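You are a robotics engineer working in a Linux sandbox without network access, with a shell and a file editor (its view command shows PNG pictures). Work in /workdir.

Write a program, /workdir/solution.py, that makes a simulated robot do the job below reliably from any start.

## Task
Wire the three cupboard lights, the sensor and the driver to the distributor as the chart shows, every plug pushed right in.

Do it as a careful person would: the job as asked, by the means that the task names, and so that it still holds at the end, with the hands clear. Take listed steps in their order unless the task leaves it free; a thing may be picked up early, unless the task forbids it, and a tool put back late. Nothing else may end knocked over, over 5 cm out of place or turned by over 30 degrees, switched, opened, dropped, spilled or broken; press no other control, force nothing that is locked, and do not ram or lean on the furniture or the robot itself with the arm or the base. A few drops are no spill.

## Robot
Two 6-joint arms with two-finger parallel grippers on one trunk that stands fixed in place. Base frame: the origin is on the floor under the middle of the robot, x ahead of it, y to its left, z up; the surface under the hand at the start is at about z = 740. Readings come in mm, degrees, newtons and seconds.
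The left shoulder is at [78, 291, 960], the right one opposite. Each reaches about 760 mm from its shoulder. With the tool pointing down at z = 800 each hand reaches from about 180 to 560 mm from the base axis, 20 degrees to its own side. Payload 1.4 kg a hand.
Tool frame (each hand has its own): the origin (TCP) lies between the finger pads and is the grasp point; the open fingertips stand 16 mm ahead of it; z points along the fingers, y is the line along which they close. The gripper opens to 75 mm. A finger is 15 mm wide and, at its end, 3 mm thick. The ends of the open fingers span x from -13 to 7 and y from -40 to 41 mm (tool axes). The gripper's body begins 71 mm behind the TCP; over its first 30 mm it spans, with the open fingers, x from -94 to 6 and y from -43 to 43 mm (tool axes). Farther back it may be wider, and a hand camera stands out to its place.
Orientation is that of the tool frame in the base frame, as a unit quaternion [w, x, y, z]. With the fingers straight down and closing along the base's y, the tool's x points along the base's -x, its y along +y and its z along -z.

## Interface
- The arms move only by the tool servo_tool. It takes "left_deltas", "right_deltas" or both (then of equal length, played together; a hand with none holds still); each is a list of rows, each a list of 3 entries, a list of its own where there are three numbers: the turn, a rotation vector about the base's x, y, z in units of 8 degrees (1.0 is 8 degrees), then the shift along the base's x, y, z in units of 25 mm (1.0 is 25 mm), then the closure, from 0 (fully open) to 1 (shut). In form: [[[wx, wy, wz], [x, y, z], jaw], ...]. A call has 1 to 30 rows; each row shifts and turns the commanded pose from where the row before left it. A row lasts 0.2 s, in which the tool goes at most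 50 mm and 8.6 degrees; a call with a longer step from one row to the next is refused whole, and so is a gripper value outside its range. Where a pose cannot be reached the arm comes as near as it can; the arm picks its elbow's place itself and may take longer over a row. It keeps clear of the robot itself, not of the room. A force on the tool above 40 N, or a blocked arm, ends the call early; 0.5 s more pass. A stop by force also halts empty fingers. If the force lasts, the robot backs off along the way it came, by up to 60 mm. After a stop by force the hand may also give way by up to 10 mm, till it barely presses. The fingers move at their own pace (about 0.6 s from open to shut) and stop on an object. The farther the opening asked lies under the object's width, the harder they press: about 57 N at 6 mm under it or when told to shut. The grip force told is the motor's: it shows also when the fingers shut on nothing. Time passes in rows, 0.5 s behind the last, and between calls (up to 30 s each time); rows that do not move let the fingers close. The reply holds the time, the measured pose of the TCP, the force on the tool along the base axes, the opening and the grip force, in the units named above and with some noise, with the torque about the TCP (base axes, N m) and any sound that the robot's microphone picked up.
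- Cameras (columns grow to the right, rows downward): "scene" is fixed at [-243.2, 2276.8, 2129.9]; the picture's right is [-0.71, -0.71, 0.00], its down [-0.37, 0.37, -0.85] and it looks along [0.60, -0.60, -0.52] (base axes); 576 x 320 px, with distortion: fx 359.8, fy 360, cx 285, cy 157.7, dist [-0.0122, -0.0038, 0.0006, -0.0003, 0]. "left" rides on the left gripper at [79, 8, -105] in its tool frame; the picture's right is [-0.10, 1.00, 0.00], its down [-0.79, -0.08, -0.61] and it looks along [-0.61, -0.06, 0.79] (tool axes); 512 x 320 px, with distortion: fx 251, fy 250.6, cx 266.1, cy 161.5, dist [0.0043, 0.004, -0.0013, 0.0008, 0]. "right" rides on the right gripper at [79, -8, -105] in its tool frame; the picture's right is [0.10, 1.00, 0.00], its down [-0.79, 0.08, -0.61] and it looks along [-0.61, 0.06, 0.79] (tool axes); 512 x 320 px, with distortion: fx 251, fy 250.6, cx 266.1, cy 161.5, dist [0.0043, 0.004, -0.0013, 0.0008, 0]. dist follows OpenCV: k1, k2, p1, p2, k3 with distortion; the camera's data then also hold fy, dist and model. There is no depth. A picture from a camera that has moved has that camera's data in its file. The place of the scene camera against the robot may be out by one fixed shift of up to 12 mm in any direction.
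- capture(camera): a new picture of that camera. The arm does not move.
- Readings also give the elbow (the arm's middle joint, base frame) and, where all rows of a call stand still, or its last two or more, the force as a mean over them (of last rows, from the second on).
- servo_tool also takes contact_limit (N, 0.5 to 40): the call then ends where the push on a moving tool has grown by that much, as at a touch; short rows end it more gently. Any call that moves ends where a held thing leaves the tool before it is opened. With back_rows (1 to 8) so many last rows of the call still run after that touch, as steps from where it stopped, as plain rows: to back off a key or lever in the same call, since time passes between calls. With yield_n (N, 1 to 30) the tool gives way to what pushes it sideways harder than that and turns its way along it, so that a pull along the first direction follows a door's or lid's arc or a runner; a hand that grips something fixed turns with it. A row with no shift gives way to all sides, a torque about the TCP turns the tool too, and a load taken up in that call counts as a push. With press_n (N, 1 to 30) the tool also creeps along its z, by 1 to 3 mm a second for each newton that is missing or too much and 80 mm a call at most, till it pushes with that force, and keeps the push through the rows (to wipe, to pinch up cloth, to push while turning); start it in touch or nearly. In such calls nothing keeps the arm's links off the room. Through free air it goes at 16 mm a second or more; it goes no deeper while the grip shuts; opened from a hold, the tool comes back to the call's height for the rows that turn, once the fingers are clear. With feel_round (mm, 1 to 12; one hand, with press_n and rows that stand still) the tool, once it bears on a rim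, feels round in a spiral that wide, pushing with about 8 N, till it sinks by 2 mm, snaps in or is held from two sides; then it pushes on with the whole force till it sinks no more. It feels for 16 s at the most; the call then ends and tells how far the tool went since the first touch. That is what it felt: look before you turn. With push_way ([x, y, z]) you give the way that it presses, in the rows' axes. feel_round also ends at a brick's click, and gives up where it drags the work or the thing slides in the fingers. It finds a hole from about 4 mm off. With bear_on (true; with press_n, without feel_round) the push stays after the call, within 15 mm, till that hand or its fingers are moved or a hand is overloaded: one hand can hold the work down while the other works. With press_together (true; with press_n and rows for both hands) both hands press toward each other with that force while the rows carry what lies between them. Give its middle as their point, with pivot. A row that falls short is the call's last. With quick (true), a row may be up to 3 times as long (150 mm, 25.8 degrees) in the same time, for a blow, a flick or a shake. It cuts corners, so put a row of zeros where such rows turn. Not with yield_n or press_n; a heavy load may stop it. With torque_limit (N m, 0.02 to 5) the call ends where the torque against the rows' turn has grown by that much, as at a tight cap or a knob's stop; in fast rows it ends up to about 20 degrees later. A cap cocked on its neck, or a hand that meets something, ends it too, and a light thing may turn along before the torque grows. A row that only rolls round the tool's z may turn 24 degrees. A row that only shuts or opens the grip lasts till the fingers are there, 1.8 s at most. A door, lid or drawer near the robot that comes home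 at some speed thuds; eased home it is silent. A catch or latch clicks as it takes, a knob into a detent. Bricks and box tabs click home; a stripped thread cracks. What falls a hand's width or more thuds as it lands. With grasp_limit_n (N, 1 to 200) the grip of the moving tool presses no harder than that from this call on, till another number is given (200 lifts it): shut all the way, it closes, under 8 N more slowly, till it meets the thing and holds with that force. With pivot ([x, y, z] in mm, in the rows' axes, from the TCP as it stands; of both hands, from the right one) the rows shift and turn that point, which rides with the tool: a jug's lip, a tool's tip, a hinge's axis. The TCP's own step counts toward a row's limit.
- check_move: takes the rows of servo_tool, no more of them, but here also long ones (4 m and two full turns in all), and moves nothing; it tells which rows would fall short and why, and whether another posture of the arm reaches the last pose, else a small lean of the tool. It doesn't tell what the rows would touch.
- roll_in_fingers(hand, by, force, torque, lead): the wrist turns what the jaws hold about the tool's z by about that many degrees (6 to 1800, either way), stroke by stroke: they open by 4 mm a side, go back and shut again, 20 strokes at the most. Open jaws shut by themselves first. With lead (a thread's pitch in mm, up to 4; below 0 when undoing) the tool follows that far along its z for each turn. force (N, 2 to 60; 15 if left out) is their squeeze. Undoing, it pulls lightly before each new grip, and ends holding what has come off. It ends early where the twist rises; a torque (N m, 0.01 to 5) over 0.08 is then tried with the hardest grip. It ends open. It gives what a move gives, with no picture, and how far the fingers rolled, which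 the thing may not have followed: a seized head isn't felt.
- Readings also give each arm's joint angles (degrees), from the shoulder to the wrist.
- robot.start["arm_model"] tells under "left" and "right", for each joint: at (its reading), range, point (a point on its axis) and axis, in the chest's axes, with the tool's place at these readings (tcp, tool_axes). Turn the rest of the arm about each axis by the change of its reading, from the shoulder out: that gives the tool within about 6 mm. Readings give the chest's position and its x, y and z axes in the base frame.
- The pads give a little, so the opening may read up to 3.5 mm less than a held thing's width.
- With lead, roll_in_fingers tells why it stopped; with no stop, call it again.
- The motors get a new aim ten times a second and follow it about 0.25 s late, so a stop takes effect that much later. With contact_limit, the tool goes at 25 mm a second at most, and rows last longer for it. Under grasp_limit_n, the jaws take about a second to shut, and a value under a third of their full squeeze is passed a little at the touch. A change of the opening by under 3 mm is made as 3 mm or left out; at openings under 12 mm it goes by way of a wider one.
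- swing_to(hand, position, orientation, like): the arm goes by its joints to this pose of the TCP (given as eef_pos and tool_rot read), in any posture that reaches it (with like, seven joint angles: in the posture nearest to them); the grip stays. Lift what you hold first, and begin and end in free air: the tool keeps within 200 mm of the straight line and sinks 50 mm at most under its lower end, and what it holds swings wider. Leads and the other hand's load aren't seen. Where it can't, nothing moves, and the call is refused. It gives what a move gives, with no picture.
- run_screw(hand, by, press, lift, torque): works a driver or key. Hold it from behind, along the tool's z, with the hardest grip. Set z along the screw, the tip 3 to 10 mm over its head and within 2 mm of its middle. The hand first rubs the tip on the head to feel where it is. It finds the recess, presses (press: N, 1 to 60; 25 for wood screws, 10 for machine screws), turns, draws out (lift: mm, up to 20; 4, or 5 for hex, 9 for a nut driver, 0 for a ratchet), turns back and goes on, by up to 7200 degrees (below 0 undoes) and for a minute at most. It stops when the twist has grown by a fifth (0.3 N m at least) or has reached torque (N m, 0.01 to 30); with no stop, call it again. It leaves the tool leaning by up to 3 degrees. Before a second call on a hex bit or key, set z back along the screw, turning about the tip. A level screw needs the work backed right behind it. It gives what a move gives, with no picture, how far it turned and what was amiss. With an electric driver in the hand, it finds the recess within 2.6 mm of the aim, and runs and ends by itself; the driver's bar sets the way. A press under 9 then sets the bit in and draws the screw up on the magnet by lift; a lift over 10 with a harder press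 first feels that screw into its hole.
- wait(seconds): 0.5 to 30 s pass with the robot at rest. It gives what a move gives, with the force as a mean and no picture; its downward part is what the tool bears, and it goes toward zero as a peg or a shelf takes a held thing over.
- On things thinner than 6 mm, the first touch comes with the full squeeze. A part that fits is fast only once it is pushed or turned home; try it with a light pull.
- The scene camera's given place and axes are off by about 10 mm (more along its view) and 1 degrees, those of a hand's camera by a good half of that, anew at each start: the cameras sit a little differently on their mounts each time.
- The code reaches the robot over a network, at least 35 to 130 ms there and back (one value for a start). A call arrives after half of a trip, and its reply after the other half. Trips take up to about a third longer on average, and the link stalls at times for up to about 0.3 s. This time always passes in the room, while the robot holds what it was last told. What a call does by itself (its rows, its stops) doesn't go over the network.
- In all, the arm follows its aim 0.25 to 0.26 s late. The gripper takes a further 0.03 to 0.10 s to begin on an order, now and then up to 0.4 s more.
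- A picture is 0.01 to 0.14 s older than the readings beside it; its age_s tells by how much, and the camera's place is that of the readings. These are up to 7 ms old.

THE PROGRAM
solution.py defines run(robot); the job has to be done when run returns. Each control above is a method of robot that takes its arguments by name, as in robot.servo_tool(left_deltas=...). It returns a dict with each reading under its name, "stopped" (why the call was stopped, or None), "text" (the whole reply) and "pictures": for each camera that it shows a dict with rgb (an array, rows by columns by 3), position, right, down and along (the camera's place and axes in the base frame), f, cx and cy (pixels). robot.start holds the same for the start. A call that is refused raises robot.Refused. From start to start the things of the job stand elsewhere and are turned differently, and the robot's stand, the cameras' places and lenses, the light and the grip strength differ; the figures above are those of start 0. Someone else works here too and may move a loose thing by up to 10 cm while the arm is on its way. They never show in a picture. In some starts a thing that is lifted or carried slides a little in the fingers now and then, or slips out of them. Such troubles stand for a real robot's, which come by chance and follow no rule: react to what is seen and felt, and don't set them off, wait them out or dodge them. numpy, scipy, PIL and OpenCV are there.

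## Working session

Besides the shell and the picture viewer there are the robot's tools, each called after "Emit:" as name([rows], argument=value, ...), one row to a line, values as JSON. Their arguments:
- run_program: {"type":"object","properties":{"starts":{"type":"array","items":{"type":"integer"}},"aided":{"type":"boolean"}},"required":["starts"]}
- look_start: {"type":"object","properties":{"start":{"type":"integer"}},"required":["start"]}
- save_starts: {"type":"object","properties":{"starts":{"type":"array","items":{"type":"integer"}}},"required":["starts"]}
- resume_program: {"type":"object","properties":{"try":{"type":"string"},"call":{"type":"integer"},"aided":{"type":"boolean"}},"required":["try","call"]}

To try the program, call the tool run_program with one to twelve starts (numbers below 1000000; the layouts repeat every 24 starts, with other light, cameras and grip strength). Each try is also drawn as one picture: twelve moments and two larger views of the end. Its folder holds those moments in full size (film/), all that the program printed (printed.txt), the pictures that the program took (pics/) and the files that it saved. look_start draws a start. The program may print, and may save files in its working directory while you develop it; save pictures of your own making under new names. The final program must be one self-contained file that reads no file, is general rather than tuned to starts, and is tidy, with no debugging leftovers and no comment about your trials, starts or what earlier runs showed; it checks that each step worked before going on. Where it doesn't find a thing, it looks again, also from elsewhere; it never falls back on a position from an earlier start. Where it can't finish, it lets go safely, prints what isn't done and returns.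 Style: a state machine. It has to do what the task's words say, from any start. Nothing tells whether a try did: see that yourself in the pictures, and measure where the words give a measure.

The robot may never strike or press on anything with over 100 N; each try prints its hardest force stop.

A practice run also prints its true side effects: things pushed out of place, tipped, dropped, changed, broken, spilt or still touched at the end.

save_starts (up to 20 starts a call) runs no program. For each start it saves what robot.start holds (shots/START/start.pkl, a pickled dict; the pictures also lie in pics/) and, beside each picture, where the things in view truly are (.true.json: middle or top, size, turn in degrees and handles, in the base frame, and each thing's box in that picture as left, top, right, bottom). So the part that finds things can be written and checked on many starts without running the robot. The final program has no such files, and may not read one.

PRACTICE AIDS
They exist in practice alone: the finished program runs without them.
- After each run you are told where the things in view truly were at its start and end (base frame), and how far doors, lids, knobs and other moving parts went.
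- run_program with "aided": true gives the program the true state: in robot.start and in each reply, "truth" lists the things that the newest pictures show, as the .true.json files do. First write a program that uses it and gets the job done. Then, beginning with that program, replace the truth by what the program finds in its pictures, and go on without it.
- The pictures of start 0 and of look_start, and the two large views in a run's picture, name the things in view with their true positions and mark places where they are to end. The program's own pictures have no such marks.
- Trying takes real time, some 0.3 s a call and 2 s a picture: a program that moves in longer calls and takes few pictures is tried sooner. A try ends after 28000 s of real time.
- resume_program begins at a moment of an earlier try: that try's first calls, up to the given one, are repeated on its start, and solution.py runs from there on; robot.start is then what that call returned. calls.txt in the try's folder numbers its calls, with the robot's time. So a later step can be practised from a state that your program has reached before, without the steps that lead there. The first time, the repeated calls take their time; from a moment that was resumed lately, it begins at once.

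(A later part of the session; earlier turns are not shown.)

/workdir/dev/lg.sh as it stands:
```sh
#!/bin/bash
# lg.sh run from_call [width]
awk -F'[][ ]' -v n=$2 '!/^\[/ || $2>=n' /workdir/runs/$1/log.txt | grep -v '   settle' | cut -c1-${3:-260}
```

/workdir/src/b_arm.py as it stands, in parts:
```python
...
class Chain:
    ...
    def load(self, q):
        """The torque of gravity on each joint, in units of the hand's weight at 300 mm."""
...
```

View /workdir/runs/025_start107/film.png

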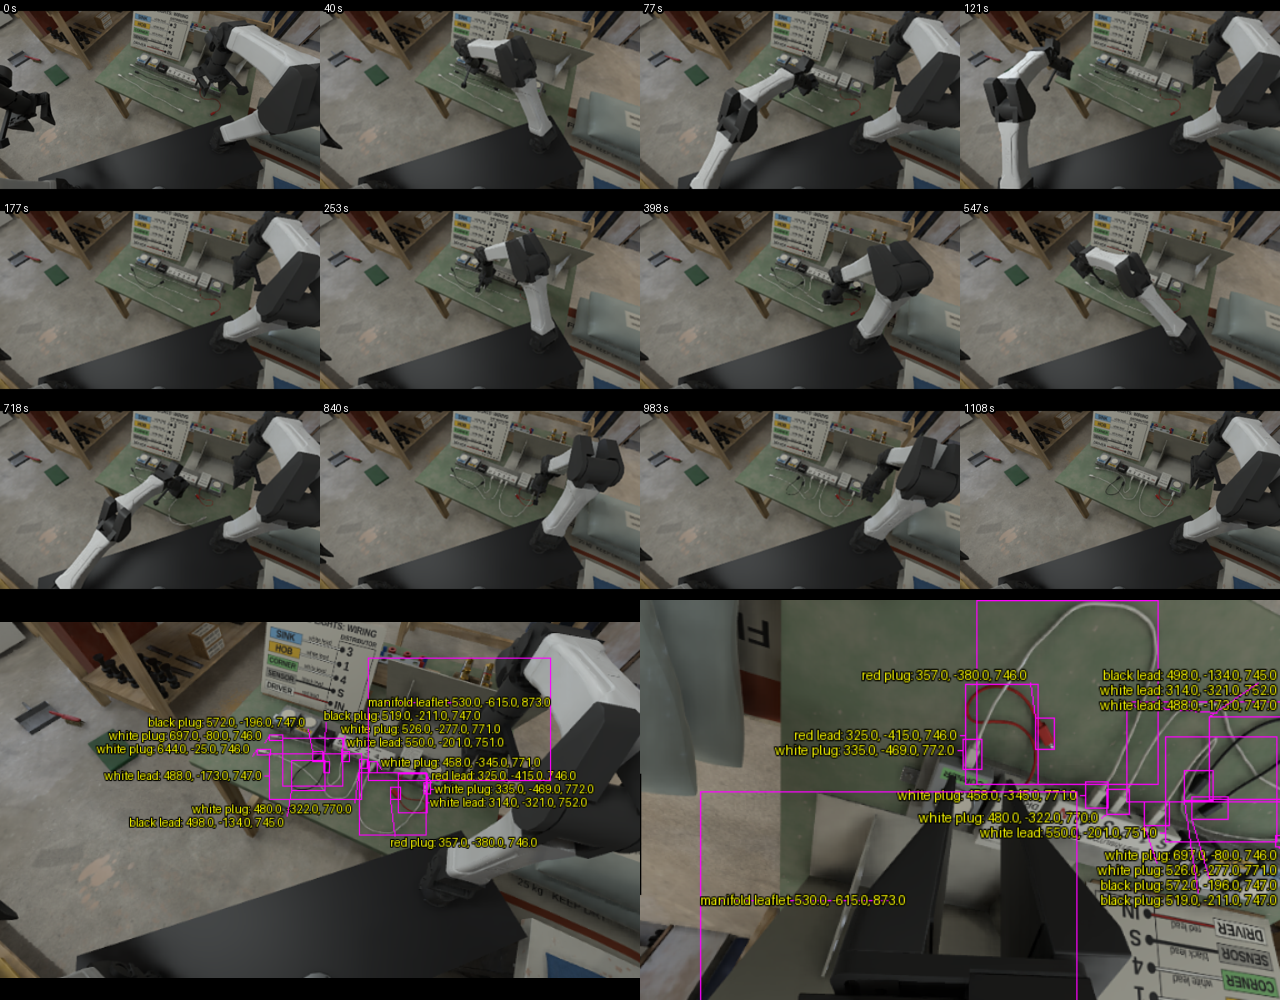

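```bash
cd /workdir; python3 - <<'EOF'
import json,glob
for s in range(36):
    T={}
    for f in glob.glob(f'/workdir/shots/{s}/pics/*.true.json'):
        d=json.load(open(f))
        for t in (d if isinstance(d,list) else d.get('things',d)): T[t['name']]=t
    r=T.get('red lead'); c=T.get('wiring chart'); l=T.get('manifold leaflet')
    print(s, r and [p for p in r['corners'] if p[2]>769][:1], c and (c['centre'],c['yaw']), l and (l['centre'],l['yaw']))
EOF
dev/lg.sh 025_start113 0 170 | grep -v 'lamp\|digit\|margin\|  push\|shove\|offsets\|down \[\|shut \[\|== \(CHOOSE\|INSPECT\|SCAN\|PICK\|GAUGE\|RECOVER\|INSERT\)\|scan \(red\|white\)' | awk -F'[][ ]' '$2>480' | head -90
```

```text
0 [[482.0, -116.0, 771.0]] None None
1 [[482.0, -116.0, 771.0]] ([735.0, 306.0, 872.0], -84.0) ([709.0, -160.0, 873.0], 90.0)
2 [[482.0, -216.0, 771.0]] None ([709.0, -260.0, 873.0], 90.0)
3 [[482.0, -116.0, 771.0]] None None
4 [[532.0, -166.0, 771.0]] None None
5 [[482.0, -116.0, 771.0]] None None
6 [[482.0, -116.0, 771.0]] ([737.0, 283.0, 872.0], -95.0) ([709.0, -160.0, 873.0], 90.0)
7 [[482.0, -116.0, 771.0]] ([713.0, 292.0, 872.0], -88.0) None
8 [[482.0, -116.0, 771.0]] None ([709.0, -160.0, 873.0], 90.0)
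9 [[482.0, -166.0, 771.0]] ([711.0, 233.0, 872.0], -89.0) ([709.0, -210.0, 873.0], 90.0)
10 [[482.0, -166.0, 771.0]] None None
11 [[400.0, -423.0, 771.0]] None None
12 [[482.0, -116.0, 771.0]] ([710.0, 283.0, 872.0], -87.0) None
13 [[482.0, -116.0, 771.0]] None None
14 [[482.0, -116.0, 771.0]] None None
15 [[482.0, -166.0, 771.0]] None None
16 [[482.0, -116.0, 771.0]] None ([709.0, -160.0, 873.0], 90.0)
17 [[482.0, -116.0, 771.0]] None None
18 [[482.0, -116.0, 771.0]] ([725.0, 308.0, 872.0], -86.0) None
19 [[482.0, -116.0, 771.0]] None ([709.0, -160.0, 873.0], 90.0)
20 [[482.0, -116.0, 771.0]] ([740.0, 315.0, 872.0], -94.0) None
21 [[482.0, -116.0, 771.0]] None None
22 [[482.0, -116.0, 771.0]] ([710.0, 292.0, 872.0], -82.0) None
23 [[482.0, -116.0, 771.0]] None None
24 [[482.0, -116.0, 771.0]] ([725.0, 297.0, 872.0], -95.0) ([709.0, -160.0, 873.0], 90.0)
25 [[482.0, -116.0, 771.0]] ([735.0, 306.0, 872.0], -84.0) None
26 [[482.0, -216.0, 771.0]] None ([709.0, -260.0, 873.0], 90.0)
27 [[482.0, -116.0, 771.0]] None None
28 [[532.0, -166.0, 771.0]] None None
29 [[482.0, -116.0, 771.0]] ([718.0, 300.0, 872.0], -83.0) ([709.0, -160.0, 873.0], 90.0)
30 [[482.0, -116.0, 771.0]] ([737.0, 283.0, 872.0], -95.0) ([709.0, -160.0, 873.0], 90.0)
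31 [[482.0, -116.0, 771.0]] ([713.0, 293.0, 872.0], -88.0) ([709.0, -160.0, 873.0], 90.0)
32 [[482.0, -116.0, 771.0]] None ([709.0, -160.0, 873.0], 90.0)
33 [[482.0, -166.0, 771.0]] ([711.0, 233.0, 872.0], -89.0) None
34 [[482.0, -166.0, 771.0]] None None
35 [[400.0, -423.0, 771.0]] None None
[482 836s]   eased [-3.2   0.7  -3.49] [-3.2 -0.1 -0.5] 12.2 snap
[501 859s] scan black 2 [([-52.0, 94.0], -44, 1.3, 1.2), ([-49.0, 329.0], 18, 1.2, 0.2)]
[501 859s] plan black [-49. 329.] 18 to 139.0 left cost 0.5 z [ 0.17  0.   -0.98]   along -3 roll 0.0 goal ([-46.0, 139.0], -2)
[504 865s] inspect [(array([ 1.96, -1.67,  0.  ]), 9.5, 1.83, 1.5)]
[504 865s] plan black [-47. 328.] 27 to 139.0 left cost 0.6 z [ 0.17  0.   -0.98]   along -3 roll 0.0 goal ([-46.0, 139.0], 7)
[510 876s] == LAY
[531 913s] scan black 2 [([-46.0, 141.0], -4, 1.4, 1.1), ([-52.0, 73.0], 20, 1.2, 1.1)]
[531 913s] plan white [-62. 405.] 76 to 213.0 left cost 0.3 z [ 0.44  0.   -0.9 ]   along -3 roll 0 goal None
[535 921s] inspect [(array([-0.63, -1.93,  0.  ]), 1.0, 2.27, 1.44)]
[535 921s] plan white [-60. 404.] 78 to 213.0 left cost 0.3 z [ 0.44  0.   -0.9 ]   along -3 roll 0 goal None
[545 945s] in hand -1.0 1.5 0.44 0.93 11.8 | -10.242960057659372 0.0 13.840905113923064 -0.8986184396424614 0.0 0.43873101091049876 0.0 1.0 0.0 -0.43873101091049876 0.0 -
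[555 958s] probe [0.0, 0.8] (0.0, 0)
[562 971s]   eased [ 1.87  0.93 -0.05] [-5.2  0.5  2. ] 11.8 snap
[581 994s] scan black 2 [([-53.0, 68.0], 12, 1.3, 1.3)]
[598 1016s] scan black 2 [([-52.0, 67.0], 13, 1.3, 1.2)]
[615 1038s] scan black 2 [([-53.0, 68.0], 22, 1.1, 1.2)]
[615 1038s] plan white [-156.  349.] 94 to 297.0 left cost 0.3 z [ 0.44  0.   -0.9 ]   along -3 roll 0 goal None
[619 1046s] inspect [(array([-1.1 , -1.43,  0.  ]), 1.5, 2.06, 1.19)]
[619 1046s] plan white [-154.  349.] 96 to 297.0 left cost 0.4 z [ 0.44  0.   -0.9 ]   along -3 roll 0 goal None
[629 1064s] in hand -1.0 1.75 0.44 0.87 12.2 | -10.053400435083553 0.0 13.468904271270429 -0.8971512163813151 0.0 0.44172355036326355 0.0 1.0 0.0 -0.44172355036326355 0.0
[635 1074s] probe [0.0, 0.8] (0.0, 0)
[643 1091s]   eased [ 0.48  1.48 -0.3 ] [-5.2 -0.2  1.4] 12.2 snap
[662 1114s] scan black 2 [([-52.0, 65.0], 12, 1.2, 1.3)]
[679 1136s] scan black 2 [([-52.0, 65.0], 15, 1.2, 1.1)]
[696 1157s] scan black 2 [([-54.0, 66.0], 28, 1.0, 0.3)]
[696 1157s] plan black [-54.  66.] 28 to 80.0 left cost 2.7 z [ 0.44  0.   -0.9 ]   along -3 roll 0 goal None
[700 1166s] inspect [(array([ 0.45, -2.51,  0.  ]), -19.0, 1.82, 1.2)]
[700 1166s] plan black [-52.  64.] 9 to 80.0 left cost 3.0 z [ 0.56  0.   -0.83]   along -3 roll 0 goal None
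[712 1186s] in hand -5.0 0.75 0.68 1.35 11.8 | -10.348924287621657 0.0 13.272544493198335 -0.8251443751214932 -0.0 0.5649219062891441 0.0 1.0 0.0 -0.5649219062891441 0.0 
[720 1197s] probe [0.0, 0.8] (0.0, 0)
[724 1204s]   eased [ 14.54   1.36 -13.  ] [-0.1 -1.2  0.1] 11.8 
[725 1206s]   pull 0.0 [-5.43  1.    5.79] [ 3.4 -1.3 -0.8]
[726 1207s]   pull 5.0 [-35.77   9.45 -10.77] [-1.   1.4 -0.2]
[730 1214s] in hand -6.0 1.0 0.69 1.41 11.8 | -10.348924287621657 0.0 13.272544493198335 -0.8251443751214932 -0.0 0.5649219062891441 0.0 1.0 0.0 -0.5649219062891441 0.0 -
[737 1224s] probe [0.0, 3.8] (0.0, 0)
[746 1247s]   eased [-1.08  0.16 -2.83] [-6.   0.9  2.9] 11.8 snap
[765 1271s] scan black 1 []
[782 1292s] scan black 1 []
[799 1314s] scan black 1 [([-50.0, 142.0], -29, 0.6, 1.1)]
[799 1314s] plan black [-50. 142.] -29 to 139.0 left cost 0.2 z [ 0.44  0.   -0.9 ]   along -3 roll 0 goal None
[803 1323s] inspect []
[803 1323s] TROUBLE INSPECT the black plug is not where it was
[822 1347s] scan black 1 []
[822 1347s] TROUBLE CHOOSE a black plug is not in sight
[840 1370s] scan black 1 [([-49.0, 140.0], -29, 0.6, 1.1)]
[840 1370s] plan black [-49. 140.] -29 to 139.0 left cost 0.2 z [ 0.44  0.   -0.9 ]   along -3 roll 0 goal None
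[843 1375s] inspect []
[843 1375s] TROUBLE INSPECT the black plug is not where it was
[862 1398s] scan black 1 []
[862 1398s] TROUBLE CHOOSE a black plug is not in sight
[880 1421s] scan black 1 []
[880 1421s] TROUBLE CHOOSE a black plug is not in sight
[898 1445s] scan black 1 []
[898 1445s] TROUBLE CHOOSE a black plug is not in sight
[916 1468s] scan black 1 [([-49.0, 142.0], -29, 0.6, 1.1)]
[916 1468s] plan black [-49. 142.] -29 to 139.0 left cost 0.2 z [ 0.44  0.   -0.9 ]   along -3 roll 0 goal None
[919 1474s] inspect []
[919 1474s] TROUBLE INSPECT the black plug is not where it was
[938 1497s] scan black 1 []
[938 1497s] TROUBLE CHOOSE a black plug is not in sight
[939 1500s] == FINISH
[940 1502s] cpu 83.425548889
```

```bash
cd /workdir; cat src/g_leads.py; G=0.7 python3 dev/pic.py 025_start113 2 2 803 799@150,100,406,260 797@150,100,406,260 795@150,100,406,260
```

```text
# ----------------------------------------------------------------------------------------------------------------
# Plugs and leads on the table. A plug's frame: the middle of its body, x along the pin
# ----------------------------------------------------------------------------------------------------------------

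COLOURS = WHITE, BLACK, RED = ("white", "black", "red")
HALF_LENGTH, HALF_WIDTH, TAIL, CABLE_RADIUS = 13.0, 6.5, 10.0, 1.75
PIN = {WHITE: 10.0, BLACK: 15.0, RED: 10.0}
CABLE = {WHITE: 430.0, BLACK: 265.0, RED: 245.0}  # from tail to tail, or to the driver
WORST_MISFIT = 70.0
GREEN = np.float32([-0.2, 1.0, -0.8])
TABLE_FRONT, TABLE_RIGHT, TABLE_LEFT = -248.0, -440.0, 505.0
BODY = np.array(list(itertools.product((-HALF_LENGTH, HALF_LENGTH), *[(-HALF_WIDTH, HALF_WIDTH)] * 2)))


class Plug:
    """A plug and how it lies; fit tells how clearly it was seen, and surety how clearly which end has the pin."""

    def __init__(self, colour, centre, axes, fit=0.0, surety=0.0):
        self.colour, self.centre, self.axes, self.fit, self.surety = colour, vec(centre), axes, fit, surety

    def reversed(self):
        return Plug(self.colour, self.centre, self.axes * [-1, -1, 1], self.fit, -self.surety)

    @property
    def heading(self):
        return heading_of(self.axes[:, 0])

    def place(self, along, left=0.0, up=0.0):
        return self.centre + np.stack(np.broadcast_arrays(along, left, up), -1) @ self.axes.T

    def __repr__(self):  #DBG
        return f"<{self.colour} {self.centre.round(1)} h{self.heading:.0f} f{self.fit:.2f} s{self.surety:.2f}>"  #DBG


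def on_table(local, margin=0.0):
    """Whether these places, in the board's frame, lie on the free part of the table."""
    ahead, left = local[..., 0], local[..., 1]
    plate = (ahead > PLATE[0] - margin) & (left > PLATE[1] - margin) & (left < PLATE[2] + margin)
    return ((ahead > TABLE_FRONT + margin) & (ahead < BACK_WALL - margin) & (left > TABLE_RIGHT + margin)
            & (left < TABLE_LEFT - margin) & ~plate)


def relief_of(view, board):
    """Each pixel's colour against that of the table around it, and for each paint how far the pixel is to be trusted."""
    colour = np.log(blur(view.rgb.astype(np.float32), 0.6) + 3.0)
    small = cv2.resize(colour, None, fx=0.25, fy=0.25, interpolation=cv2.INTER_AREA)
    pixels = 4.0 * np.indices(small.shape[:2])[::-1].reshape(2, -1).T + 1.5

    def free(height, margin):
        places = view.on_plane(pixels, UP * (TABLE + height))
        inside = on_table(board.local(places), margin) & ((places - view.eye) @ view.axes[:, 2] > 0)
        return inside.reshape(small.shape[:2]).astype(np.float32)

    table = free(0.0, 3.0) * shrink(view.open_mask(), 4)[2::4, 2::4]
    if table.sum() < 30:
        return np.zeros_like(colour), 0.0
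    ground = np.broadcast_to(np.median(small[table > 0], 0), small.shape)
    for spread, sigma in ((0.3, 8.0), (0.16, 4.0), (0.12, 3.0)):
        weight = table * np.exp(-((small - ground) ** 2).mean(2) / spread ** 2 - (((small - ground) @ GREEN) / 0.1) ** 2)
        ground = (blur(small * weight[..., None], sigma) + 0.02 * ground) / (blur(weight, sigma) + 0.02)[..., None]
    low, high = free(0.0, 0.0), free(2 * HALF_WIDTH + 1.0, 0.0)
    ground, trust = [cv2.resize(image, view.rgb.shape[1::-1], interpolation=cv2.INTER_LINEAR)
                     for image in (ground, np.dstack([np.maximum(low, high), low, np.maximum(low, high)]))]
    return colour - ground, trust


def greyness(relief):
    """1 for what lacks the table's green. A shadow is as green as the table, which tells it from a black plug."""
    return np.clip(-blur(relief @ GREEN, 0.6) / 0.17, -0.2, 1.1)


def paints(view, board):
    """How white, black and red each pixel is against the table around it, in three channels of about 0 to 1."""
    relief, trust = relief_of(view, board)
    light, red = relief.mean(2), np.clip((relief[..., 0] - relief[..., 1:].mean(2) - 0.3) / 0.7, 0.0, 1.0)
    grey = greyness(relief) * np.clip(1.0 - 3.0 * red, 0.0, 1.0)
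    dark = np.clip((-light - 0.1) / 0.3, 0.0, 1.0)
    white = (1.0 - dark) * (0.4 * grey + 0.6 * np.clip(light / 0.45, -0.2, 1.1) * (red < 0.2))
    black = 0.75 * grey * dark + 0.3 * np.clip((-light - 0.3) / 0.6, 0.0, 1.0) * (red < 0.2)
    return np.dstack([white, black, red]) * (0.4 + 0.6 * trust)


def plug_fit(view, image, centres, axes, margin):
    """How well plugs in these poses fit one channel of a view's paints, and what share of each one is in view."""
    eye = np.einsum("nij,ni->nj", axes, view.eye - centres)

    def shade(points):
        values, seen = view.sample(centres[:, None] + np.einsum("nij,pj->npi", axes, points), image)
        return values, seen.astype(np.float32)

    def step(points, normal):
        (inner, seen), (outer, seen_too) = shade(points - margin * normal), shade(points + margin * normal)
        return ((inner - outer) * seen * seen_too).sum(1) / np.maximum((seen * seen_too).sum(1), 0.5 * len(points))

    top, seen = shade(np.array([(x, y, HALF_WIDTH) for x in np.linspace(-10, 10, 5) for y in (-4, 0, 4)]))
    top = np.minimum(top, 1.0)
    mean = (top * seen).sum(1) / np.maximum(seen.sum(1), 1.0)
    fit = solid = 0.4 * mean + 0.6 * np.sort(np.where(seen > 0, top, mean[:, None]), 1)[:, :7].mean(1)
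    for axis, sign in itertools.product((0, 1), (-1, 1)):
        normal, half = sign * np.eye(3)[axis], BODY[-1, axis]
        spots = np.linspace(-11, 11, 7) if axis else (-5.0, -3.5, 3.5, 5.0)
        edge = half * normal + np.outer(spots, np.eye(3)[1 - axis])
        shown = np.clip((eye @ normal - half) / np.maximum(eye[:, 2], 1.0) * HALF_WIDTH / margin, 0.0, 1.0)
        upper, lower = step(edge + HALF_WIDTH * UP, normal), step(edge - (HALF_WIDTH - 1.0) * UP, normal)
        fit = fit + (0.4 if axis else 0.3) * (np.maximum(upper, -0.1) + shown * np.maximum(lower, 0.0))
    return fit * np.clip(0.4 + 1.1 * solid, 0.4, 1.0), seen.mean(1)


def tail_fit(view, image, plug):
    """How clearly a view shows a tail with a cable behind this plug: from about -1 (none) to 1."""
    eye = (view.eye - plug.centre) @ plug.axes

    def shade(along, left, up):
        values, seen = view.sample(plug.place(along, left, up), image)
        hidden = along + (eye[0] - along) * (HALF_WIDTH - up) / (eye[2] - up) > -HALF_LENGTH - 1.5
        return (np.clip(values / 0.8, 0.0, 1.0) - 0.5) * (seen & ~(hidden & (eye[0] > along)))

    flanks = shade(np.array([-15.5, -18.0, -20.5]), np.array([[-2.3], [2.3]]), 1.0).mean()
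    swing, bend, run = np.meshgrid(np.arange(-24, 25, 6), np.arange(-2.4, 2.5, 0.4), np.arange(2, 40, 4), indexing="ij")
    arcs = -HALF_LENGTH - TAIL - 4.0 * np.exp(1j * np.radians(swing + bend * run)).cumsum(2)
    cable = np.average(shade(arcs.real, arcs.imag, np.maximum(-0.2 * run, -4.5)), 2, 50.0 - run).max()
    return 0.8 * flanks + 1.2 * cable


class Scan:
    """What some views of the table show of the plugs and leads."""

    def __init__(self, views, board):
        self.views, self.board = views, board
        self.paints = {view: paints(view, board) for view in views}

    def picture(self, grid):
        """The paints on a raster, and how well each cell is seen."""
        return mosaic(self.views, grid.points(), self.paints.get)

    def witnesses(self, colour, point):
        """The views that see a point best, each with its weight and its paint of a colour."""
        rated = [(view.sample(point)[1] * (view.eye[2] - TABLE) / norm(view.eye - point) ** 2, view) for view in self.views]
        return [(quality ** 2, view, np.ascontiguousarray(self.paints[view][..., COLOURS.index(colour)]))
                for quality, view in sorted(rated, key=lambda pair: -pair[0])[:3] if quality > 0]

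    def fits(self, colour, centres, axes, margin):
        total, weights = np.zeros(len(centres)), 1e-30
        for weight, view, image in self.witnesses(colour, centres.mean(0)):
            fit, share = plug_fit(view, image, centres, axes, margin)
            weight *= share.mean() ** 4 + 1e-3
            total, weights = total + weight * fit, weights + weight
        return total / weights

    def tail(self, plug):
        """How clearly the views show a tail with a cable behind this plug, or 0 if none of them can tell."""
        witnesses = self.witnesses(plug.colour, plug.place(-HALF_LENGTH))
        return (sum(weight * tail_fit(view, image, plug) for weight, view, image in witnesses)
                / (1e-30 + sum(weight for weight, _, _ in witnesses)))

    def orient(self, plug):
        """The plug, turned round if the cable is seen at its other end."""
        plug.surety = self.tail(plug) - self.tail(plug.reversed())
        return plug if plug.surety > 0 else plug.reversed()

    def search(self, plug, reach, step, turns, margin):
        """The best of the poses around that of a plug."""
        shifts = np.arange(-reach, reach + 0.01, step)
        centres = plug.place(*np.meshgrid(shifts, shifts)).reshape(-1, 3)
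        axes = np.array([frame(plug.heading + angle) for angle in turns])
        centres, axes = np.repeat(centres, len(axes), 0), np.tile(axes, (len(centres), 1, 1))
        fits = self.fits(plug.colour, centres, axes, margin)
        return Plug(plug.colour, centres[fits.argmax()], axes[fits.argmax()], fits.max())

    def sharpen(self, plug):
        plug = self.search(plug, 3.0, 1.0, np.arange(-12, 13, 4), 1.6)
        return self.search(plug, 1.0, 0.5, np.arange(-3, 4, 1.5), 1.2)

    def plugs(self, colour, around=None, reach=None):
        """All that may be plugs of a colour, the clearest first."""
        if around is None:
            grid = self.board.plan(60, TABLE_LEFT, TABLE + 11.0, (215, 630), 1.5)
        else:
            grid = Grid(vec(around[:2] + reach, TABLE + 11.0), (-1, 0, 0), (0, -1, 0), (int(reach / 0.75),) * 2, 1.5)
        picture, quality = self.picture(grid)
        inside = on_table(self.board.local(grid.points()), -4.0) & (quality > 0.2)
        solid = blur(cv2.morphologyEx(np.clip(picture[..., COLOURS.index(colour)], 0, 1) * inside, cv2.MORPH_OPEN, disc(2)), 4.0)
        peaks = np.argwhere((solid == cv2.dilate(solid, disc(5))) & (solid > 0.12))
        found = []
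        for row, column in sorted(peaks, key=lambda peak: -solid[tuple(peak)])[:16]:
            plug = Plug(colour, vec(grid.place(row, column)[:2], TABLE + HALF_WIDTH), np.eye(3))
            found.append(self.sharpen(self.search(plug, 7.5, 2.5, np.arange(0, 180, 15), 2.4)))
        distinct = []
        for plug in sorted(found, key=lambda each: -each.fit):
            local = self.board.local(plug.centre)
            if on_table(local, 2.0 if local[0] < 15.0 else 30.0) and not any(overlap(plug, other) for other in distinct):
                distinct.append(self.orient(plug))
        return distinct

    def misfits(self, plugs):
        """For each two of these white plugs, how badly a white cable of the right length fits between their tails."""
        grid = self.board.plan(20.0, TABLE_LEFT, TABLE + 3.0, (290, 945))
        picture, quality = self.picture(grid)
        gaps = np.where(quality > 0.2, 1.0 - np.clip(blur(picture[..., 0], 0.7) / 0.7, 0.0, 1.0), 0.6).astype(np.float32)
        tails, ways = [np.array([complex(*grid.cell(plug.place(along))) for plug in plugs])
                       for along in (-HALF_LENGTH - TAIL, -HALF_LENGTH - TAIL - 1.0)]
        ways = ways - tails
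        costs = np.empty((len(plugs), len(plugs)))
        for k, (tail, way) in enumerate(zip(tails, ways)):
            ends, courses, cost = trace(gaps, tail, way, CABLE[WHITE])
            miss = (ends[:, None] - tails) / ways
            costs[k] = (cost[:, None] + (miss.real / 3.0) ** 2 + (miss.imag / 2.0) ** 2
                        + (np.angle(-courses[:, None] / ways, deg=True) / 15.0) ** 2).min(0)
        return np.minimum(0.5 * (costs + costs.T), WORST_MISFIT)


def trace(gaps, start, way, length):
    """The ends, last directions and costs of the smooth lines of that length that keep best off the gaps.

    Places and directions are complex numbers: row + i * column.
    """
    count, bends = round(length / 6.0), np.array([-24.0, -12.0, -4.0, 0.0, 4.0, 12.0, 24.0])
    ends, ways, costs = np.array([start]), np.array([way]), np.zeros(1)
    for _ in range(count):
        ways = ways[:, None] * np.exp(1j * np.radians(bends))
        middles, ends = [(ends[:, None] + ways * part * length / count).ravel() for part in (0.5, 1.0)]
        costs = (costs[:, None] + (bends / 22.0) ** 2).ravel() + sum(lookup(gaps, p.imag, p.real) for p in (middles, ends))
        ways, order = ways.ravel(), costs.argsort()
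        cells = np.round(ends.real / 2.0) + 1e3 * np.round(ends.imag / 3.0) + 1e6 * np.round(np.angle(ways, deg=True) / 10.0)
        keep = order[np.sort(np.unique(cells[order], return_index=True)[1])[:1500]]
        ends, ways, costs = ends[keep], ways[keep], costs[keep]
    return ends, ways, costs


def overlap(plug, other):
    axis, other_axis = [each.place(np.linspace(-11, 11, 6)) for each in (plug, other)]
    return norm(axis[:, None, :2] - other_axis[:, :2], 2).min() < 8.0
```

View /workdir/view/a.png

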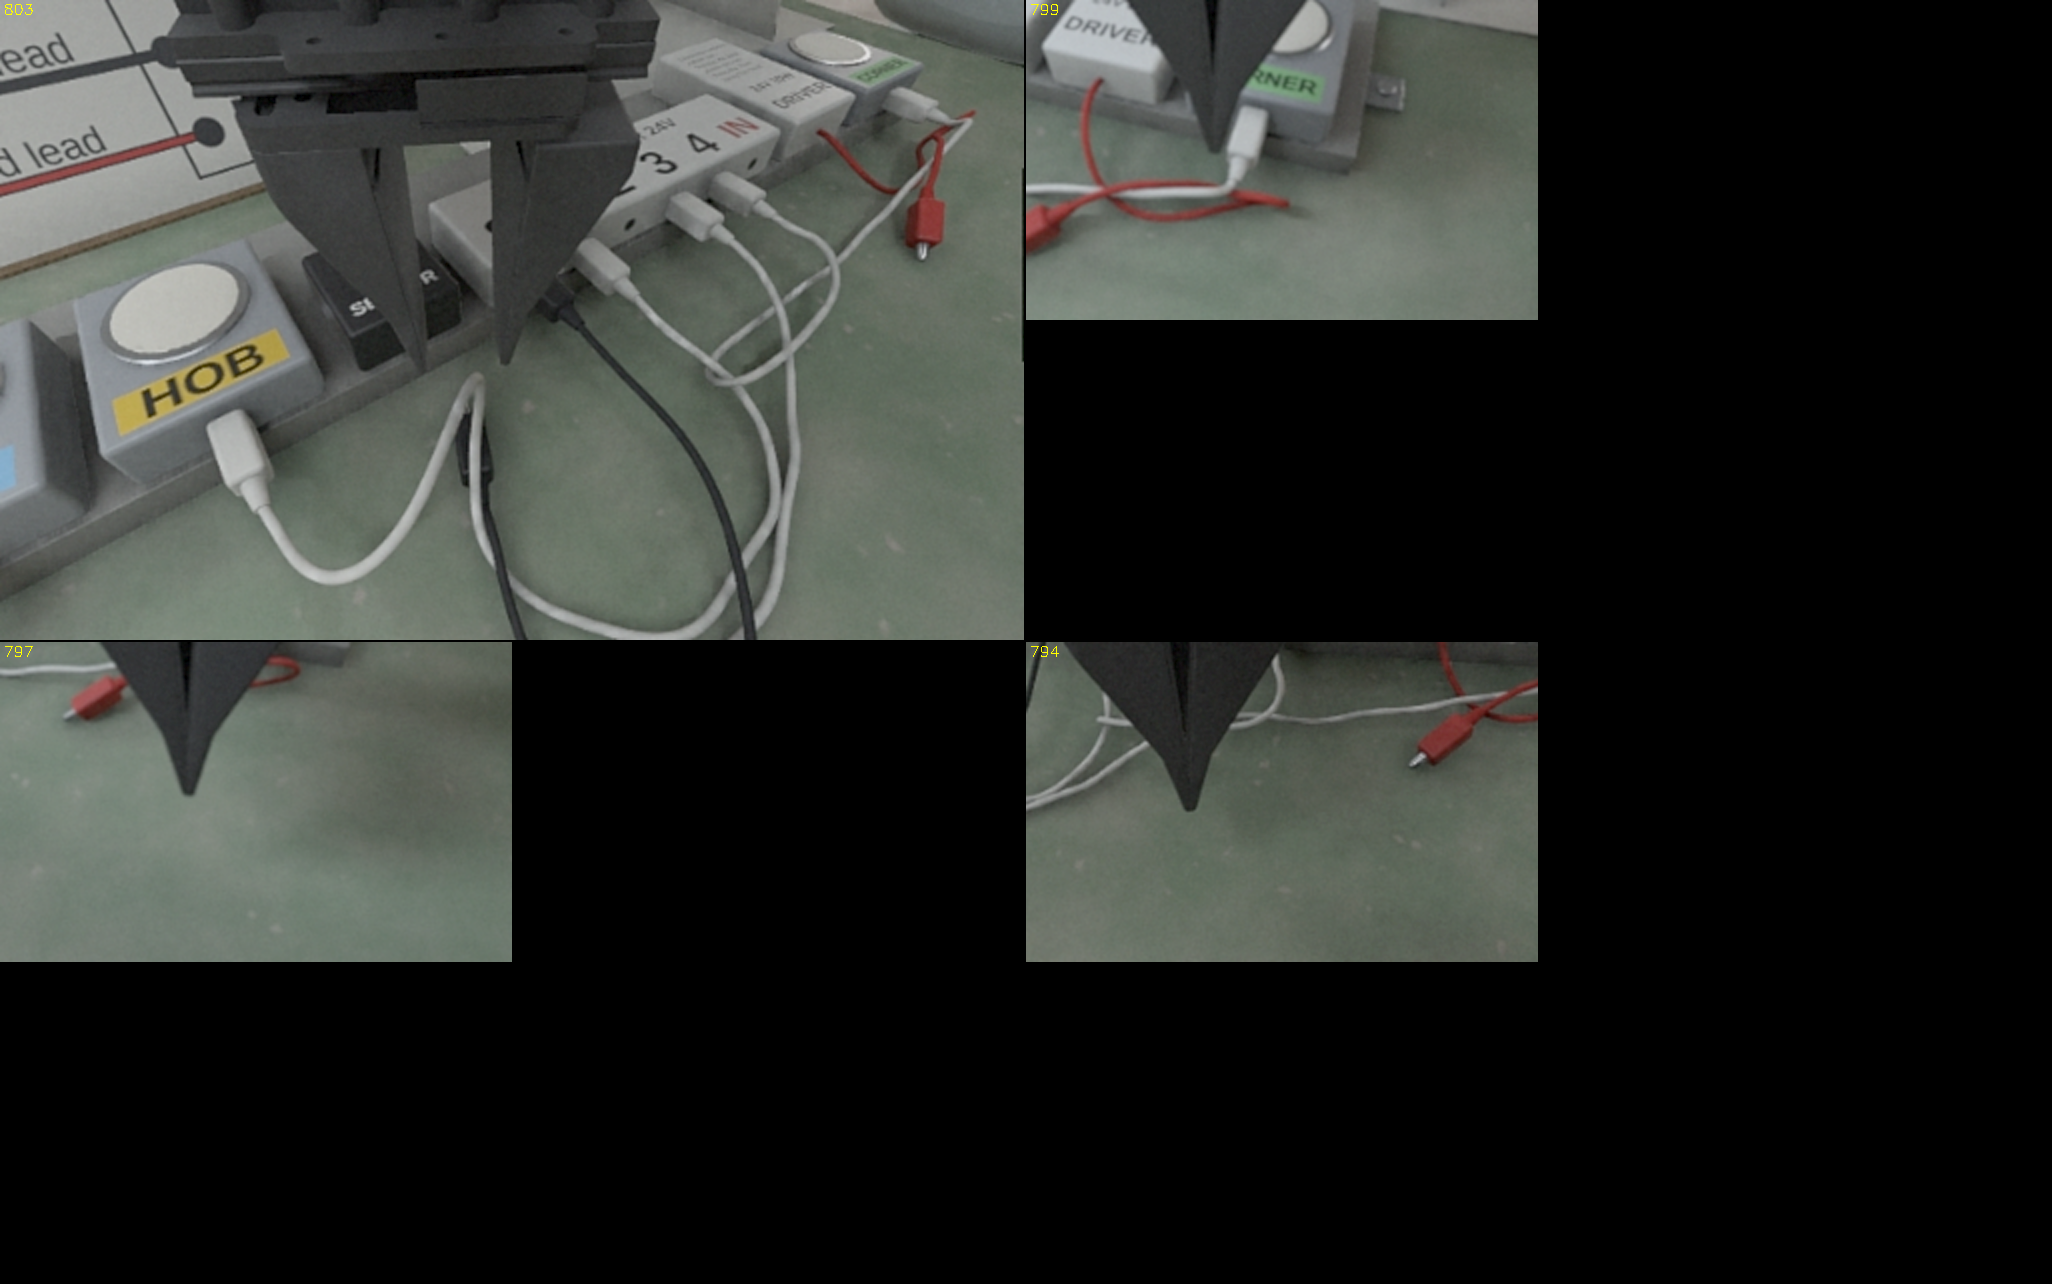

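```bash
cd /workdir; for r in 109 100 110 112 99 101 105 111; do echo "--- $r"; cat runs/025_start$r/printed.txt | cut -c1-150; grep -n "TROUBLE\|RESEAT\|OUT\|in socket\|halt\|stopped\|cpu" runs/025_start$r/log.txt | cut -d: -f2- | cut -c1-110 | tr '\n' ';' | cut -c1-1500; echo; done
```

```text
--- 109
Not done: these plugs are not right in: white.
[634 1042s] in socket white 297.0 -1.0 0.98;[636 1044s] in socket white 213.0 0.5 0.97;[638 1046s] in socket black 139.0 -0.5 0.95;[640 1047s] in socket black 80.0 0.5 0.96;[642 1048s] in socket white 48.0 -2.5 0.93;[644 1050s] in socket white -16.0 12.0 0.63;[646 1052s] in socket white -16.0 2.0 0.37;[649 1059s] in socket white -16.0 -1.0 0.87;[649 1059s] == RESEAT;[682 1128s] in socket white -16.0 -2.5 0.93;[682 1128s] == RESEAT;[716 1201s] in socket white 297.0 0.0 0.98;[718 1202s] in socket white 213.0 1.0 0.97;[720 1204s] in socket black 139.0 0.0 0.95;[722 1205s] in socket black 80.0 -1.5 0.96;[724 1206s] in socket white 48.0 -3.0 0.91;[727 1214s] in socket white -48.0 -2.5 0.9;[729 1215s] in socket red -80.0 4.0 0.89;[731 1217s] in socket white -223.0 3.0 0.97;[732 1220s] cpu 60.49342339;

--- 100
Could not plug it in: the plug does not go home.
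Done: all nine plugs are in.
[631 1225s]   stopped: stopped in row 14 (left hand): the arm was blocked; the commanded pose is now the measu;[635 1232s] TROUBLE INSERT the plug does not go home;[910 1696s] in socket white 297.0 0.5 0.98;[913 1699s] in socket white 213.0 0.0 0.98;[916 1702s] in socket black 139.0 2.5 0.85;[919 1705s] in socket black 80.0 3.0 0.86;[922 1708s] in socket white 48.0 1.5 0.97;[925 1716s] in socket white -16.0 -1.0 0.95;[927 1717s] in socket white -48.0 1.0 0.96;[929 1718s] in socket red -80.0 6.0 0.87;[931 1720s] in socket red -80.0 3.0 0.93;[933 1723s] in socket red -80.0 3.5 0.93;[935 1725s] in socket white -223.0 2.0 0.97;[936 1728s] cpu 89.695047996;

--- 110
Could not see how the plug sits in the fingers: a lead holds the left hand back.
Done: all nine plugs are in.
[268 446s]   stopped: stopped in row 13 (left hand): the force on the tool passed its limit at 40 N (the readi;[272 451s]   stopped: stopped in row 2 (left hand): the force on the tool changed by as much as was asked; the;[272 451s]    halt 0 11 [1.1 0.3 0. ];[273 453s]   stopped: stopped in row 3 (left hand): the force on the tool changed by as much as was asked; the;[273 453s]    halt 0 11 [ 2.4 -0.9  1.1];[274 454s] TROUBLE GAUGE a lead holds the left hand back;[435 732s]   stopped: stopped in row 13 (right hand): the arm was blocked; the commanded pose is now the measu;[436 736s]   stopped: stopped in row 18 (right hand): the arm was blocked; the commanded pose is now the measu;[437 739s]   stopped: stopped in row 15 (right hand): the arm was blocked; the commanded pose is now the measu;[443 748s]   stopped: stopped in row 4 (right hand): the arm was blocked; the commanded pose is now the measur;[449 755s] in socket white -223.0 6.0 0.97;[452 758s] in socket white -223.0 8.5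 0.96;[455 762s] in socket white -223.0 7.0 0.93;[455 762s] == RESEAT;[762 1275s] in socket white 297.0 -0.5 0.98;[764 1277s] in socket white 213.0 0.5 0.98;[766 1278s] in socket black 139.0 0.0 0.97;[768 1280s] in socket black 80.0 0.5 0.97;[770 1282s] in socket white 48.0 2.0 0.97;[772 1283s] in socket white -16.0 13.0 0.59;[774 1285s] in socket white -16.0 -5.5 0.95;[776 1288s] in socket white -16.0 9.5 0.94;[776 1288s] == RESEAT;[804 1348s] in socket white -16.0 -3.5 0.34;[806 1350s] in socket whit

--- 112
Could not plug it in: the plug does not go home.
Could not pick up the plug: something lies under the fingers.
Could not pick up the plug: something lies under the fingers.
Could not look closely at the plug: the black plug is not where it was.
Done: all nine plugs are in.
[609 977s] TROUBLE INSERT the plug does not go home;[640 1024s] TROUBLE PICK something lies under the fingers;[667 1062s] TROUBLE PICK something lies under the fingers;[705 1136s] TROUBLE INSPECT the black plug is not where it was;[883 1417s] in socket white 297.0 -1.0 0.98;[886 1419s] in socket white 213.0 0.5 0.98;[889 1422s] in socket black 139.0 0.0 0.98;[892 1425s] in socket black 80.0 -5.5 0.8;[895 1427s] in socket white 48.0 5.0 0.88;[898 1430s] in socket white 48.0 9.0 0.72;[901 1434s] in socket white 48.0 1.5 0.93;[901 1434s] == RESEAT;[925 1490s]   stopped: stopped in row 3 (left hand): the arm was blocked; the commanded pose is now the measur;[948 1528s] in socket white 297.0 -1.5 0.98;[951 1531s] in socket white 213.0 0.0 0.97;[954 1533s] in socket black 139.0 0.5 0.97;[957 1536s] in socket black 80.0 0.0 0.94;[960 1538s] in socket white 48.0 -2.0 0.81;[963 1541s] in socket white -16.0 0.5 0.96;[966 1549s] in socket white -48.0 2.0 0.97;[968 1550s] in socket red -80.0 16.5 0.87;[970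 1552s] in socket red -80.0 4.0 0.84;[972 1555s] in socket red -80.0 3.0 0.83;[974 1557s] in socket white -223.0 2.0 0.98;[975 1560s] cpu 78.099614358;

--- 99
Could not pick up the plug: something lies under the fingers.
Done: all nine plugs are in.
[93 138s] TROUBLE PICK something lies under the fingers;[650 1072s] in socket white 297.0 2.0 0.98;[652 1073s] in socket white 213.0 3.0 0.98;[654 1075s] in socket black 139.0 1.5 0.95;[656 1076s] in socket black 80.0 2.5 0.98;[658 1077s] in socket white 48.0 4.5 0.97;[660 1079s] in socket white -16.0 3.5 0.96;[664 1088s] in socket white -48.0 2.0 0.97;[667 1090s] in socket red -80.0 3.5 0.97;[670 1093s] in socket white -223.0 1.5 0.97;[671 1096s] cpu 59.410115265;

--- 101
Done: all nine plugs are in.
[633 1018s] in socket white 297.0 0.0 0.97;[636 1020s] in socket white 213.0 -3.0 0.9;[639 1023s] in socket black 139.0 -0.5 0.97;[642 1026s] in socket black 80.0 -0.5 0.94;[645 1028s] in socket white 48.0 1.5 0.98;[648 1036s] in socket white -16.0 0.0 0.97;[650 1037s] in socket white -48.0 1.0 0.98;[652 1039s] in socket red -80.0 1.5 0.99;[654 1040s] in socket white -223.0 2.0 0.98;[655 1044s] cpu 57.500518343;

--- 105
Done: all nine plugs are in.
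[614 987s] in socket white 297.0 0.0 0.98;[617 990s] in socket white 213.0 1.0 0.98;[620 993s] in socket black 139.0 0.0 0.95;[623 995s] in socket black 80.0 0.0 0.95;[625 997s] in socket white 48.0 2.0 0.97;[628 1004s] in socket white -16.0 1.5 0.97;[630 1006s] in socket white -48.0 1.5 0.97;[632 1007s] in socket red -80.0 3.0 0.98;[634 1009s] in socket white -223.0 3.0 0.96;[635 1012s] cpu 55.21946385;

--- 111
Done: all nine plugs are in.
[357 620s]   stopped: stopped in row 14 (right hand): the arm was blocked; the commanded pose is now the measu;[358 624s]   stopped: stopped in row 16 (right hand): the arm was blocked; the commanded pose is now the measu;[359 627s]   stopped: stopped in row 15 (right hand): the arm was blocked; the commanded pose is now the measu;[365 636s]   stopped: stopped in row 4 (right hand): the arm was blocked; the commanded pose is now the measur;[371 643s] in socket white -223.0 5.5 0.98;[374 646s] in socket white -223.0 6.0 0.96;[377 650s] in socket white -223.0 6.0 0.95;[377 650s] == RESEAT;[666 1142s] in socket white 297.0 0.0 0.98;[668 1144s] in socket white 213.0 -0.5 0.97;[670 1145s] in socket black 139.0 -0.5 0.96;[672 1147s] in socket black 80.0 0.0 0.97;[674 1148s] in socket white 48.0 6.0 0.71;[676 1150s] in socket white 48.0 18.0 0.82;[678 1153s] in socket white 48.0 0.0 0.91;[678 1153s] == RESEAT;[706 1213s] in socket white 48.0 6.0 0.65;[708 1215s] in socket white 48.0 -1.5 0.77;[710 1218s] in socket white 48.0 1.0 0.89;[710 1218s] == RESEAT;[761 1318s] in socket white 297.0 1.0 0.98;[763 1320s] in socket white 213.0 0.0 0.97;[765 1322s] in socket black 139.0 -1.0 0.97;[767 1323s] in socket black 80.0 -0.5 0.96;[771 1332s] in socket white -16.0 3.0 0.97;[774 1335s] in socket white -48.0 2.5 0.97;[777 1338s] in socket red -80.0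 3.0 0.99;[780 1341s] in socket white -223.0 3.5 0.97;[781 1344s] cpu 59.668362339;
```

```bash
cd /workdir; dev/lg.sh 025_start110 250 150 | head -32; echo ...; dev/lg.sh 025_start110 414 150 | head -75 | cut -c1-130
```

```text
[250 401s] shut [-0.2  -2.69  0.6 ] [ 0.2  -1.1   0.15] 12.3 [-0.6  0.1  4.5]
[251 403s] == GAUGE
[255 420s] in hand 5.0 -1.25 0.22 0.62 12.2 | -5.4907064336460865 0.0 13.93375193646658 -0.9849961641417678 -0.0 0.17257623424447424 0.0 1.0 0.0 -0.17
[255 420s] == INSERT
[257 424s] offsets [(16.0, array([ 1., -2.])), (-80.0, array([ 0., -2.]))]
[262 431s] probe [0.0, 0.8] (0.0, 0)
[264 435s]   push 1.5 [ 5.53 -1.58 -0.1 ] [-6.7  3.3 -0.2] 
[264 435s]   shove 4
[265 436s]   push 4 [ 3.79 -0.43 -0.39] [ 2.2 -4.   1.7] 
[265 436s]   shove 7
[266 437s]   push 7 [ 3.61  0.79 -0.74] [-12.    3.6  -1.5] 
[266 437s]   shove 10
[267 443s]   push 10 [ 2.47  1.85 -0.39] [-15.3   4.4  -0.8] 
[267 443s]   shove 13
[268 446s]   stopped: stopped in row 13 (left hand): the force on the tool passed its limit at 40 N (the readings are from after the
[268 446s]   push 10.0 [-5.93 -4.25 -0.65] [-13.5   9.1  -2.3] 
[270 448s]   eased [-4.44 -2.54  1.95] [ 7.3 -6.7 -0.8] 12.0 
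[271 450s]   pull 0.0 [-8.37  2.22 -2.33] [ 9.7 -6.5 -3.2]
[271 450s] == GAUGE
[272 451s]   stopped: stopped in row 2 (left hand): the force on the tool changed by as much as was asked; the commanded pose now li
[272 451s]    halt 0 11 [1.1 0.3 0. ]
[273 453s]   stopped: stopped in row 3 (left hand): the force on the tool changed by as much as was asked; the commanded pose now li
[273 453s]    halt 0 11 [ 2.4 -0.9  1.1]
[274 454s] TROUBLE GAUGE a lead holds the left hand back
[274 454s] == RECOVER
[281 470s] == SCAN
[298 492s] scan white 4 [([-87.0, -74.0], -9, 1.8, 1.2), ([-143.0, 338.0], 96, 1.8, 1.2), ([-73.0, -259.0], -72, 1.7, 1.5), ([-17.0, 365.0], 78, 1.6, 
[298 492s] scan black 2 [([-107.0, 320.0], 51, 1.5, 1.2), ([-34.0, 116.0], -6, 0.9, 0.7)]
[298 492s] scan red 1 [([-163.0, -236.0], 152, 1.9, 1.8)]
[298 492s] == CHOOSE
[298 492s] margin 88.14918329018664 [24. 69. 66. 69. 61. 69. 66. 69. 61. 19. 66. 59. 66. 61. 17.]
[298 492s] plan white [-87. -74.] -9 to -48.0 left cost 0.3 z [ 0.56  0.   -0.83]   along -3 roll 0 goal None
...
[414 687s] in hand 11.0 -1.0 0.35 1.22 12.0 | -8.29244576889544 0.0 14.902861083533788 -0.8982363466849282 -0.0 0.4395127591937615
[414 687s] == INSERT
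[416 691s] offsets []
[426 704s] probe [0.0, 3.8] (0.0, 0)
[428 707s]   push 1.5 [11.26 -1.24 -0.02] [-6.1 -1.5  0.8] 
[428 707s]   shove 4
[429 709s]   push 4 [10.04 -1.4  -0.76] [-2.7 -0.1  3.2] 
[429 709s]   shove 7
[430 710s]   push 7 [10.11 -0.56 -0.68] [-7.1 -0.9  3.2] 
[430 710s]   shove 10
[431 714s]   push 10 [ 9.83 -0.49 -0.39] [-13.6  -2.6   1.6] 
[431 714s]   shove 13
[432 718s]   push 10.0 [ 9.09 -0.52 -0.66] [-18.7  -2.6   1.6] 
[432 718s]   shove 16
[433 724s]   push 10.0 [ 8.54 -0.3  -0.78] [-16.3  -2.4   1. ] 
[433 724s]   shove 16
[434 728s]   push 10.0 [ 8.28 -0.34 -0.91] [-16.9  -1.9   0.7] 
[434 728s]   shove 19
[435 732s]   stopped: stopped in row 13 (right hand): the arm was blocked; the commanded pose is now the measured one
[435 732s]   push 10.0 [ 8.14 -2.1  -1.29] [-4.5 -0.2 -3.3] 
[435 732s]   shove 22
[436 736s]   stopped: stopped in row 18 (right hand): the arm was blocked; the commanded pose is now the measured one
[436 736s]   push 10.0 [ 7.83 -2.12 -0.8 ] [-0.6  0.9 -4.3] 
[436 736s]   shove 25
[437 739s]   stopped: stopped in row 15 (right hand): the arm was blocked; the commanded pose is now the measured one
[439 741s]   eased [ 7.91 -1.9  -1.69] [1.6 1.7 1.8] 12.0 
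[440 743s]   pull 0.0 [-1.31  1.01 -0.1 ] [ 6.   0.4 -3. ]
[441 745s]   pull 5.0 [-4.34  1.49  0.24] [ 3.  -0.7 -3.4]
[442 747s]   pull 9.0 [-5.52  0.03 -0.28] [ 9.   0.4 -1.4]
[443 748s]   stopped: stopped in row 4 (right hand): the arm was blocked; the commanded pose is now the measured one
[443 748s]   pull 13.0 [-1.08  1.48 -0.1 ] [2.3 0.4 2.6]
[446 752s] == VERIFY
[449 755s] in socket white -223.0 6.0 0.97
[452 758s] in socket white -223.0 8.5 0.96
[455 762s] in socket white -223.0 7.0 0.93
[455 762s] == RESEAT
[461 771s] down [-0.83  0.29 -0.5 ] [1.2 0.5 1.6]
[462 772s] shut [-0.63 -0.25 -0.69] [-0.11  0.24 -0.07] 12.2 [-0.1 -0.5  3.5]
[464 775s]   push 1.5 [ 7.15 -0.61  0.08] [-4.8 -0.8  3. ] 
[464 775s]   shove 4
[465 777s]   push 4 [ 6.69 -0.68 -0.19] [-5.1  0.   4.3] 
[465 777s]   shove 7
[466 778s]   push 7 [ 6.82 -0.23  0.24] [-9.2 -0.8  3.4] 
[466 778s]   shove 10
[467 782s]   push 10 [ 2.6  -0.11  0.41] [-13.7  -0.4  -0.2] snap
[469 784s]   eased [ 1.28 -1.58 -0.27] [-4.4 -0.7  0. ] 12.2 snap
[471 788s] == SCAN
[488 808s] scan white 2 [([-143.0, 338.0], 96, 1.7, 1.3), ([-16.0, 364.0], 75, 1.5, 0.7), ([-15.0, -28.0], 40, 0.8, 0.5)]
[488 808s] scan black 2 [([-107.0, 319.0], 53, 1.4, 1.1), ([-32.0, 114.0], -14, 1.0, 0.8)]
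[488 808s] scan red 1 [([-49.0, -146.0], 66, 1.5, 1.4)]
[488 808s] == CHOOSE
[488 808s] margin 88.14918329018664 [24. 69. 66. 69. 61. 69. 66. 69. 61. 19. 66. 59. 66. 61. 17.]
[488 808s] plan black [-107.  319.] 53 to 139.0 left cost 2.1 z [ 0.17  0.   -0.98]   along -3 roll 0.0 goal ([-46.0, 159.0], 3)
[488 808s] == INSPECT
[490 813s] inspect [(array([ 0.2 , -2.11,  0.  ]), 0.5, 1.55, 1.47)]
[490 813s] plan black [-105.  318.] 54 to 139.0 left cost 2.1 z [ 0.17  0.   -0.98]   along -3 roll 0.0 goal ([-56.0, 149.0], 4)
[490 813s] == PICK
[494 820s] down [-0.04  0.2   0.22] [ 0.6 -0.3  1.9]
[495 822s] shut [-0.5  -0.61 -0.04] [ 0.04 -0.13  0.14] 12.2 [-0.2  0.5  3.4]
[496 824s] == LAY
[500 839s] == SCAN
[517 860s] scan white 2 [([-143.0, 339.0], 90, 1.8, 1.3), ([-16.0, 365.0], 75, 1.5, 0.7), ([-15.0, -28.0], 27, 0.9, 0.3)]
[517 860s] scan black 2 [([-59.0, 149.0], -4, 1.4, 0.9), ([-31.0, 116.0], 36, 1.0, 0.7)]
[517 860s] scan red 1 [([-50.0, -147.0], 67, 1.5, 1.3)]
[517 860s] == CHOOSE
[517 860s] margin 88.14918329018664 [24. 69. 66. 69. 61. 69. 66. 69. 61. 19. 48. 59. 66. 61. 17.]
[517 860s] plan white [-16. 365.] 75 to 213.0 left cost 0.6 z [ 0.56  0.   -0.83]   along -3 roll 0 goal None
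[517 860s] == INSPECT
[520 868s] inspect [(array([-1.14, -2.54,  0.  ]), 1.5, 2.14, 1.23)]
[520 868s] plan white [-14. 363.] 76 to 213.0 left cost 2.9 z [-0.17  0.   -0.98]   along -3 roll 0.0 goal ([-74.0, 363.0], 76)
[520 868s] == PICK
[524 875s] down [-0.72  0.68  0.42] [-0.7  0.   1.4]
[525 876s] shut [-0.58  1.07 -0.08] [0.09 0.24 0.06] 12.2 [-0.6  0.1  1.6]
[526 879s] == LAY
[530 889s] == CHOOSE
```

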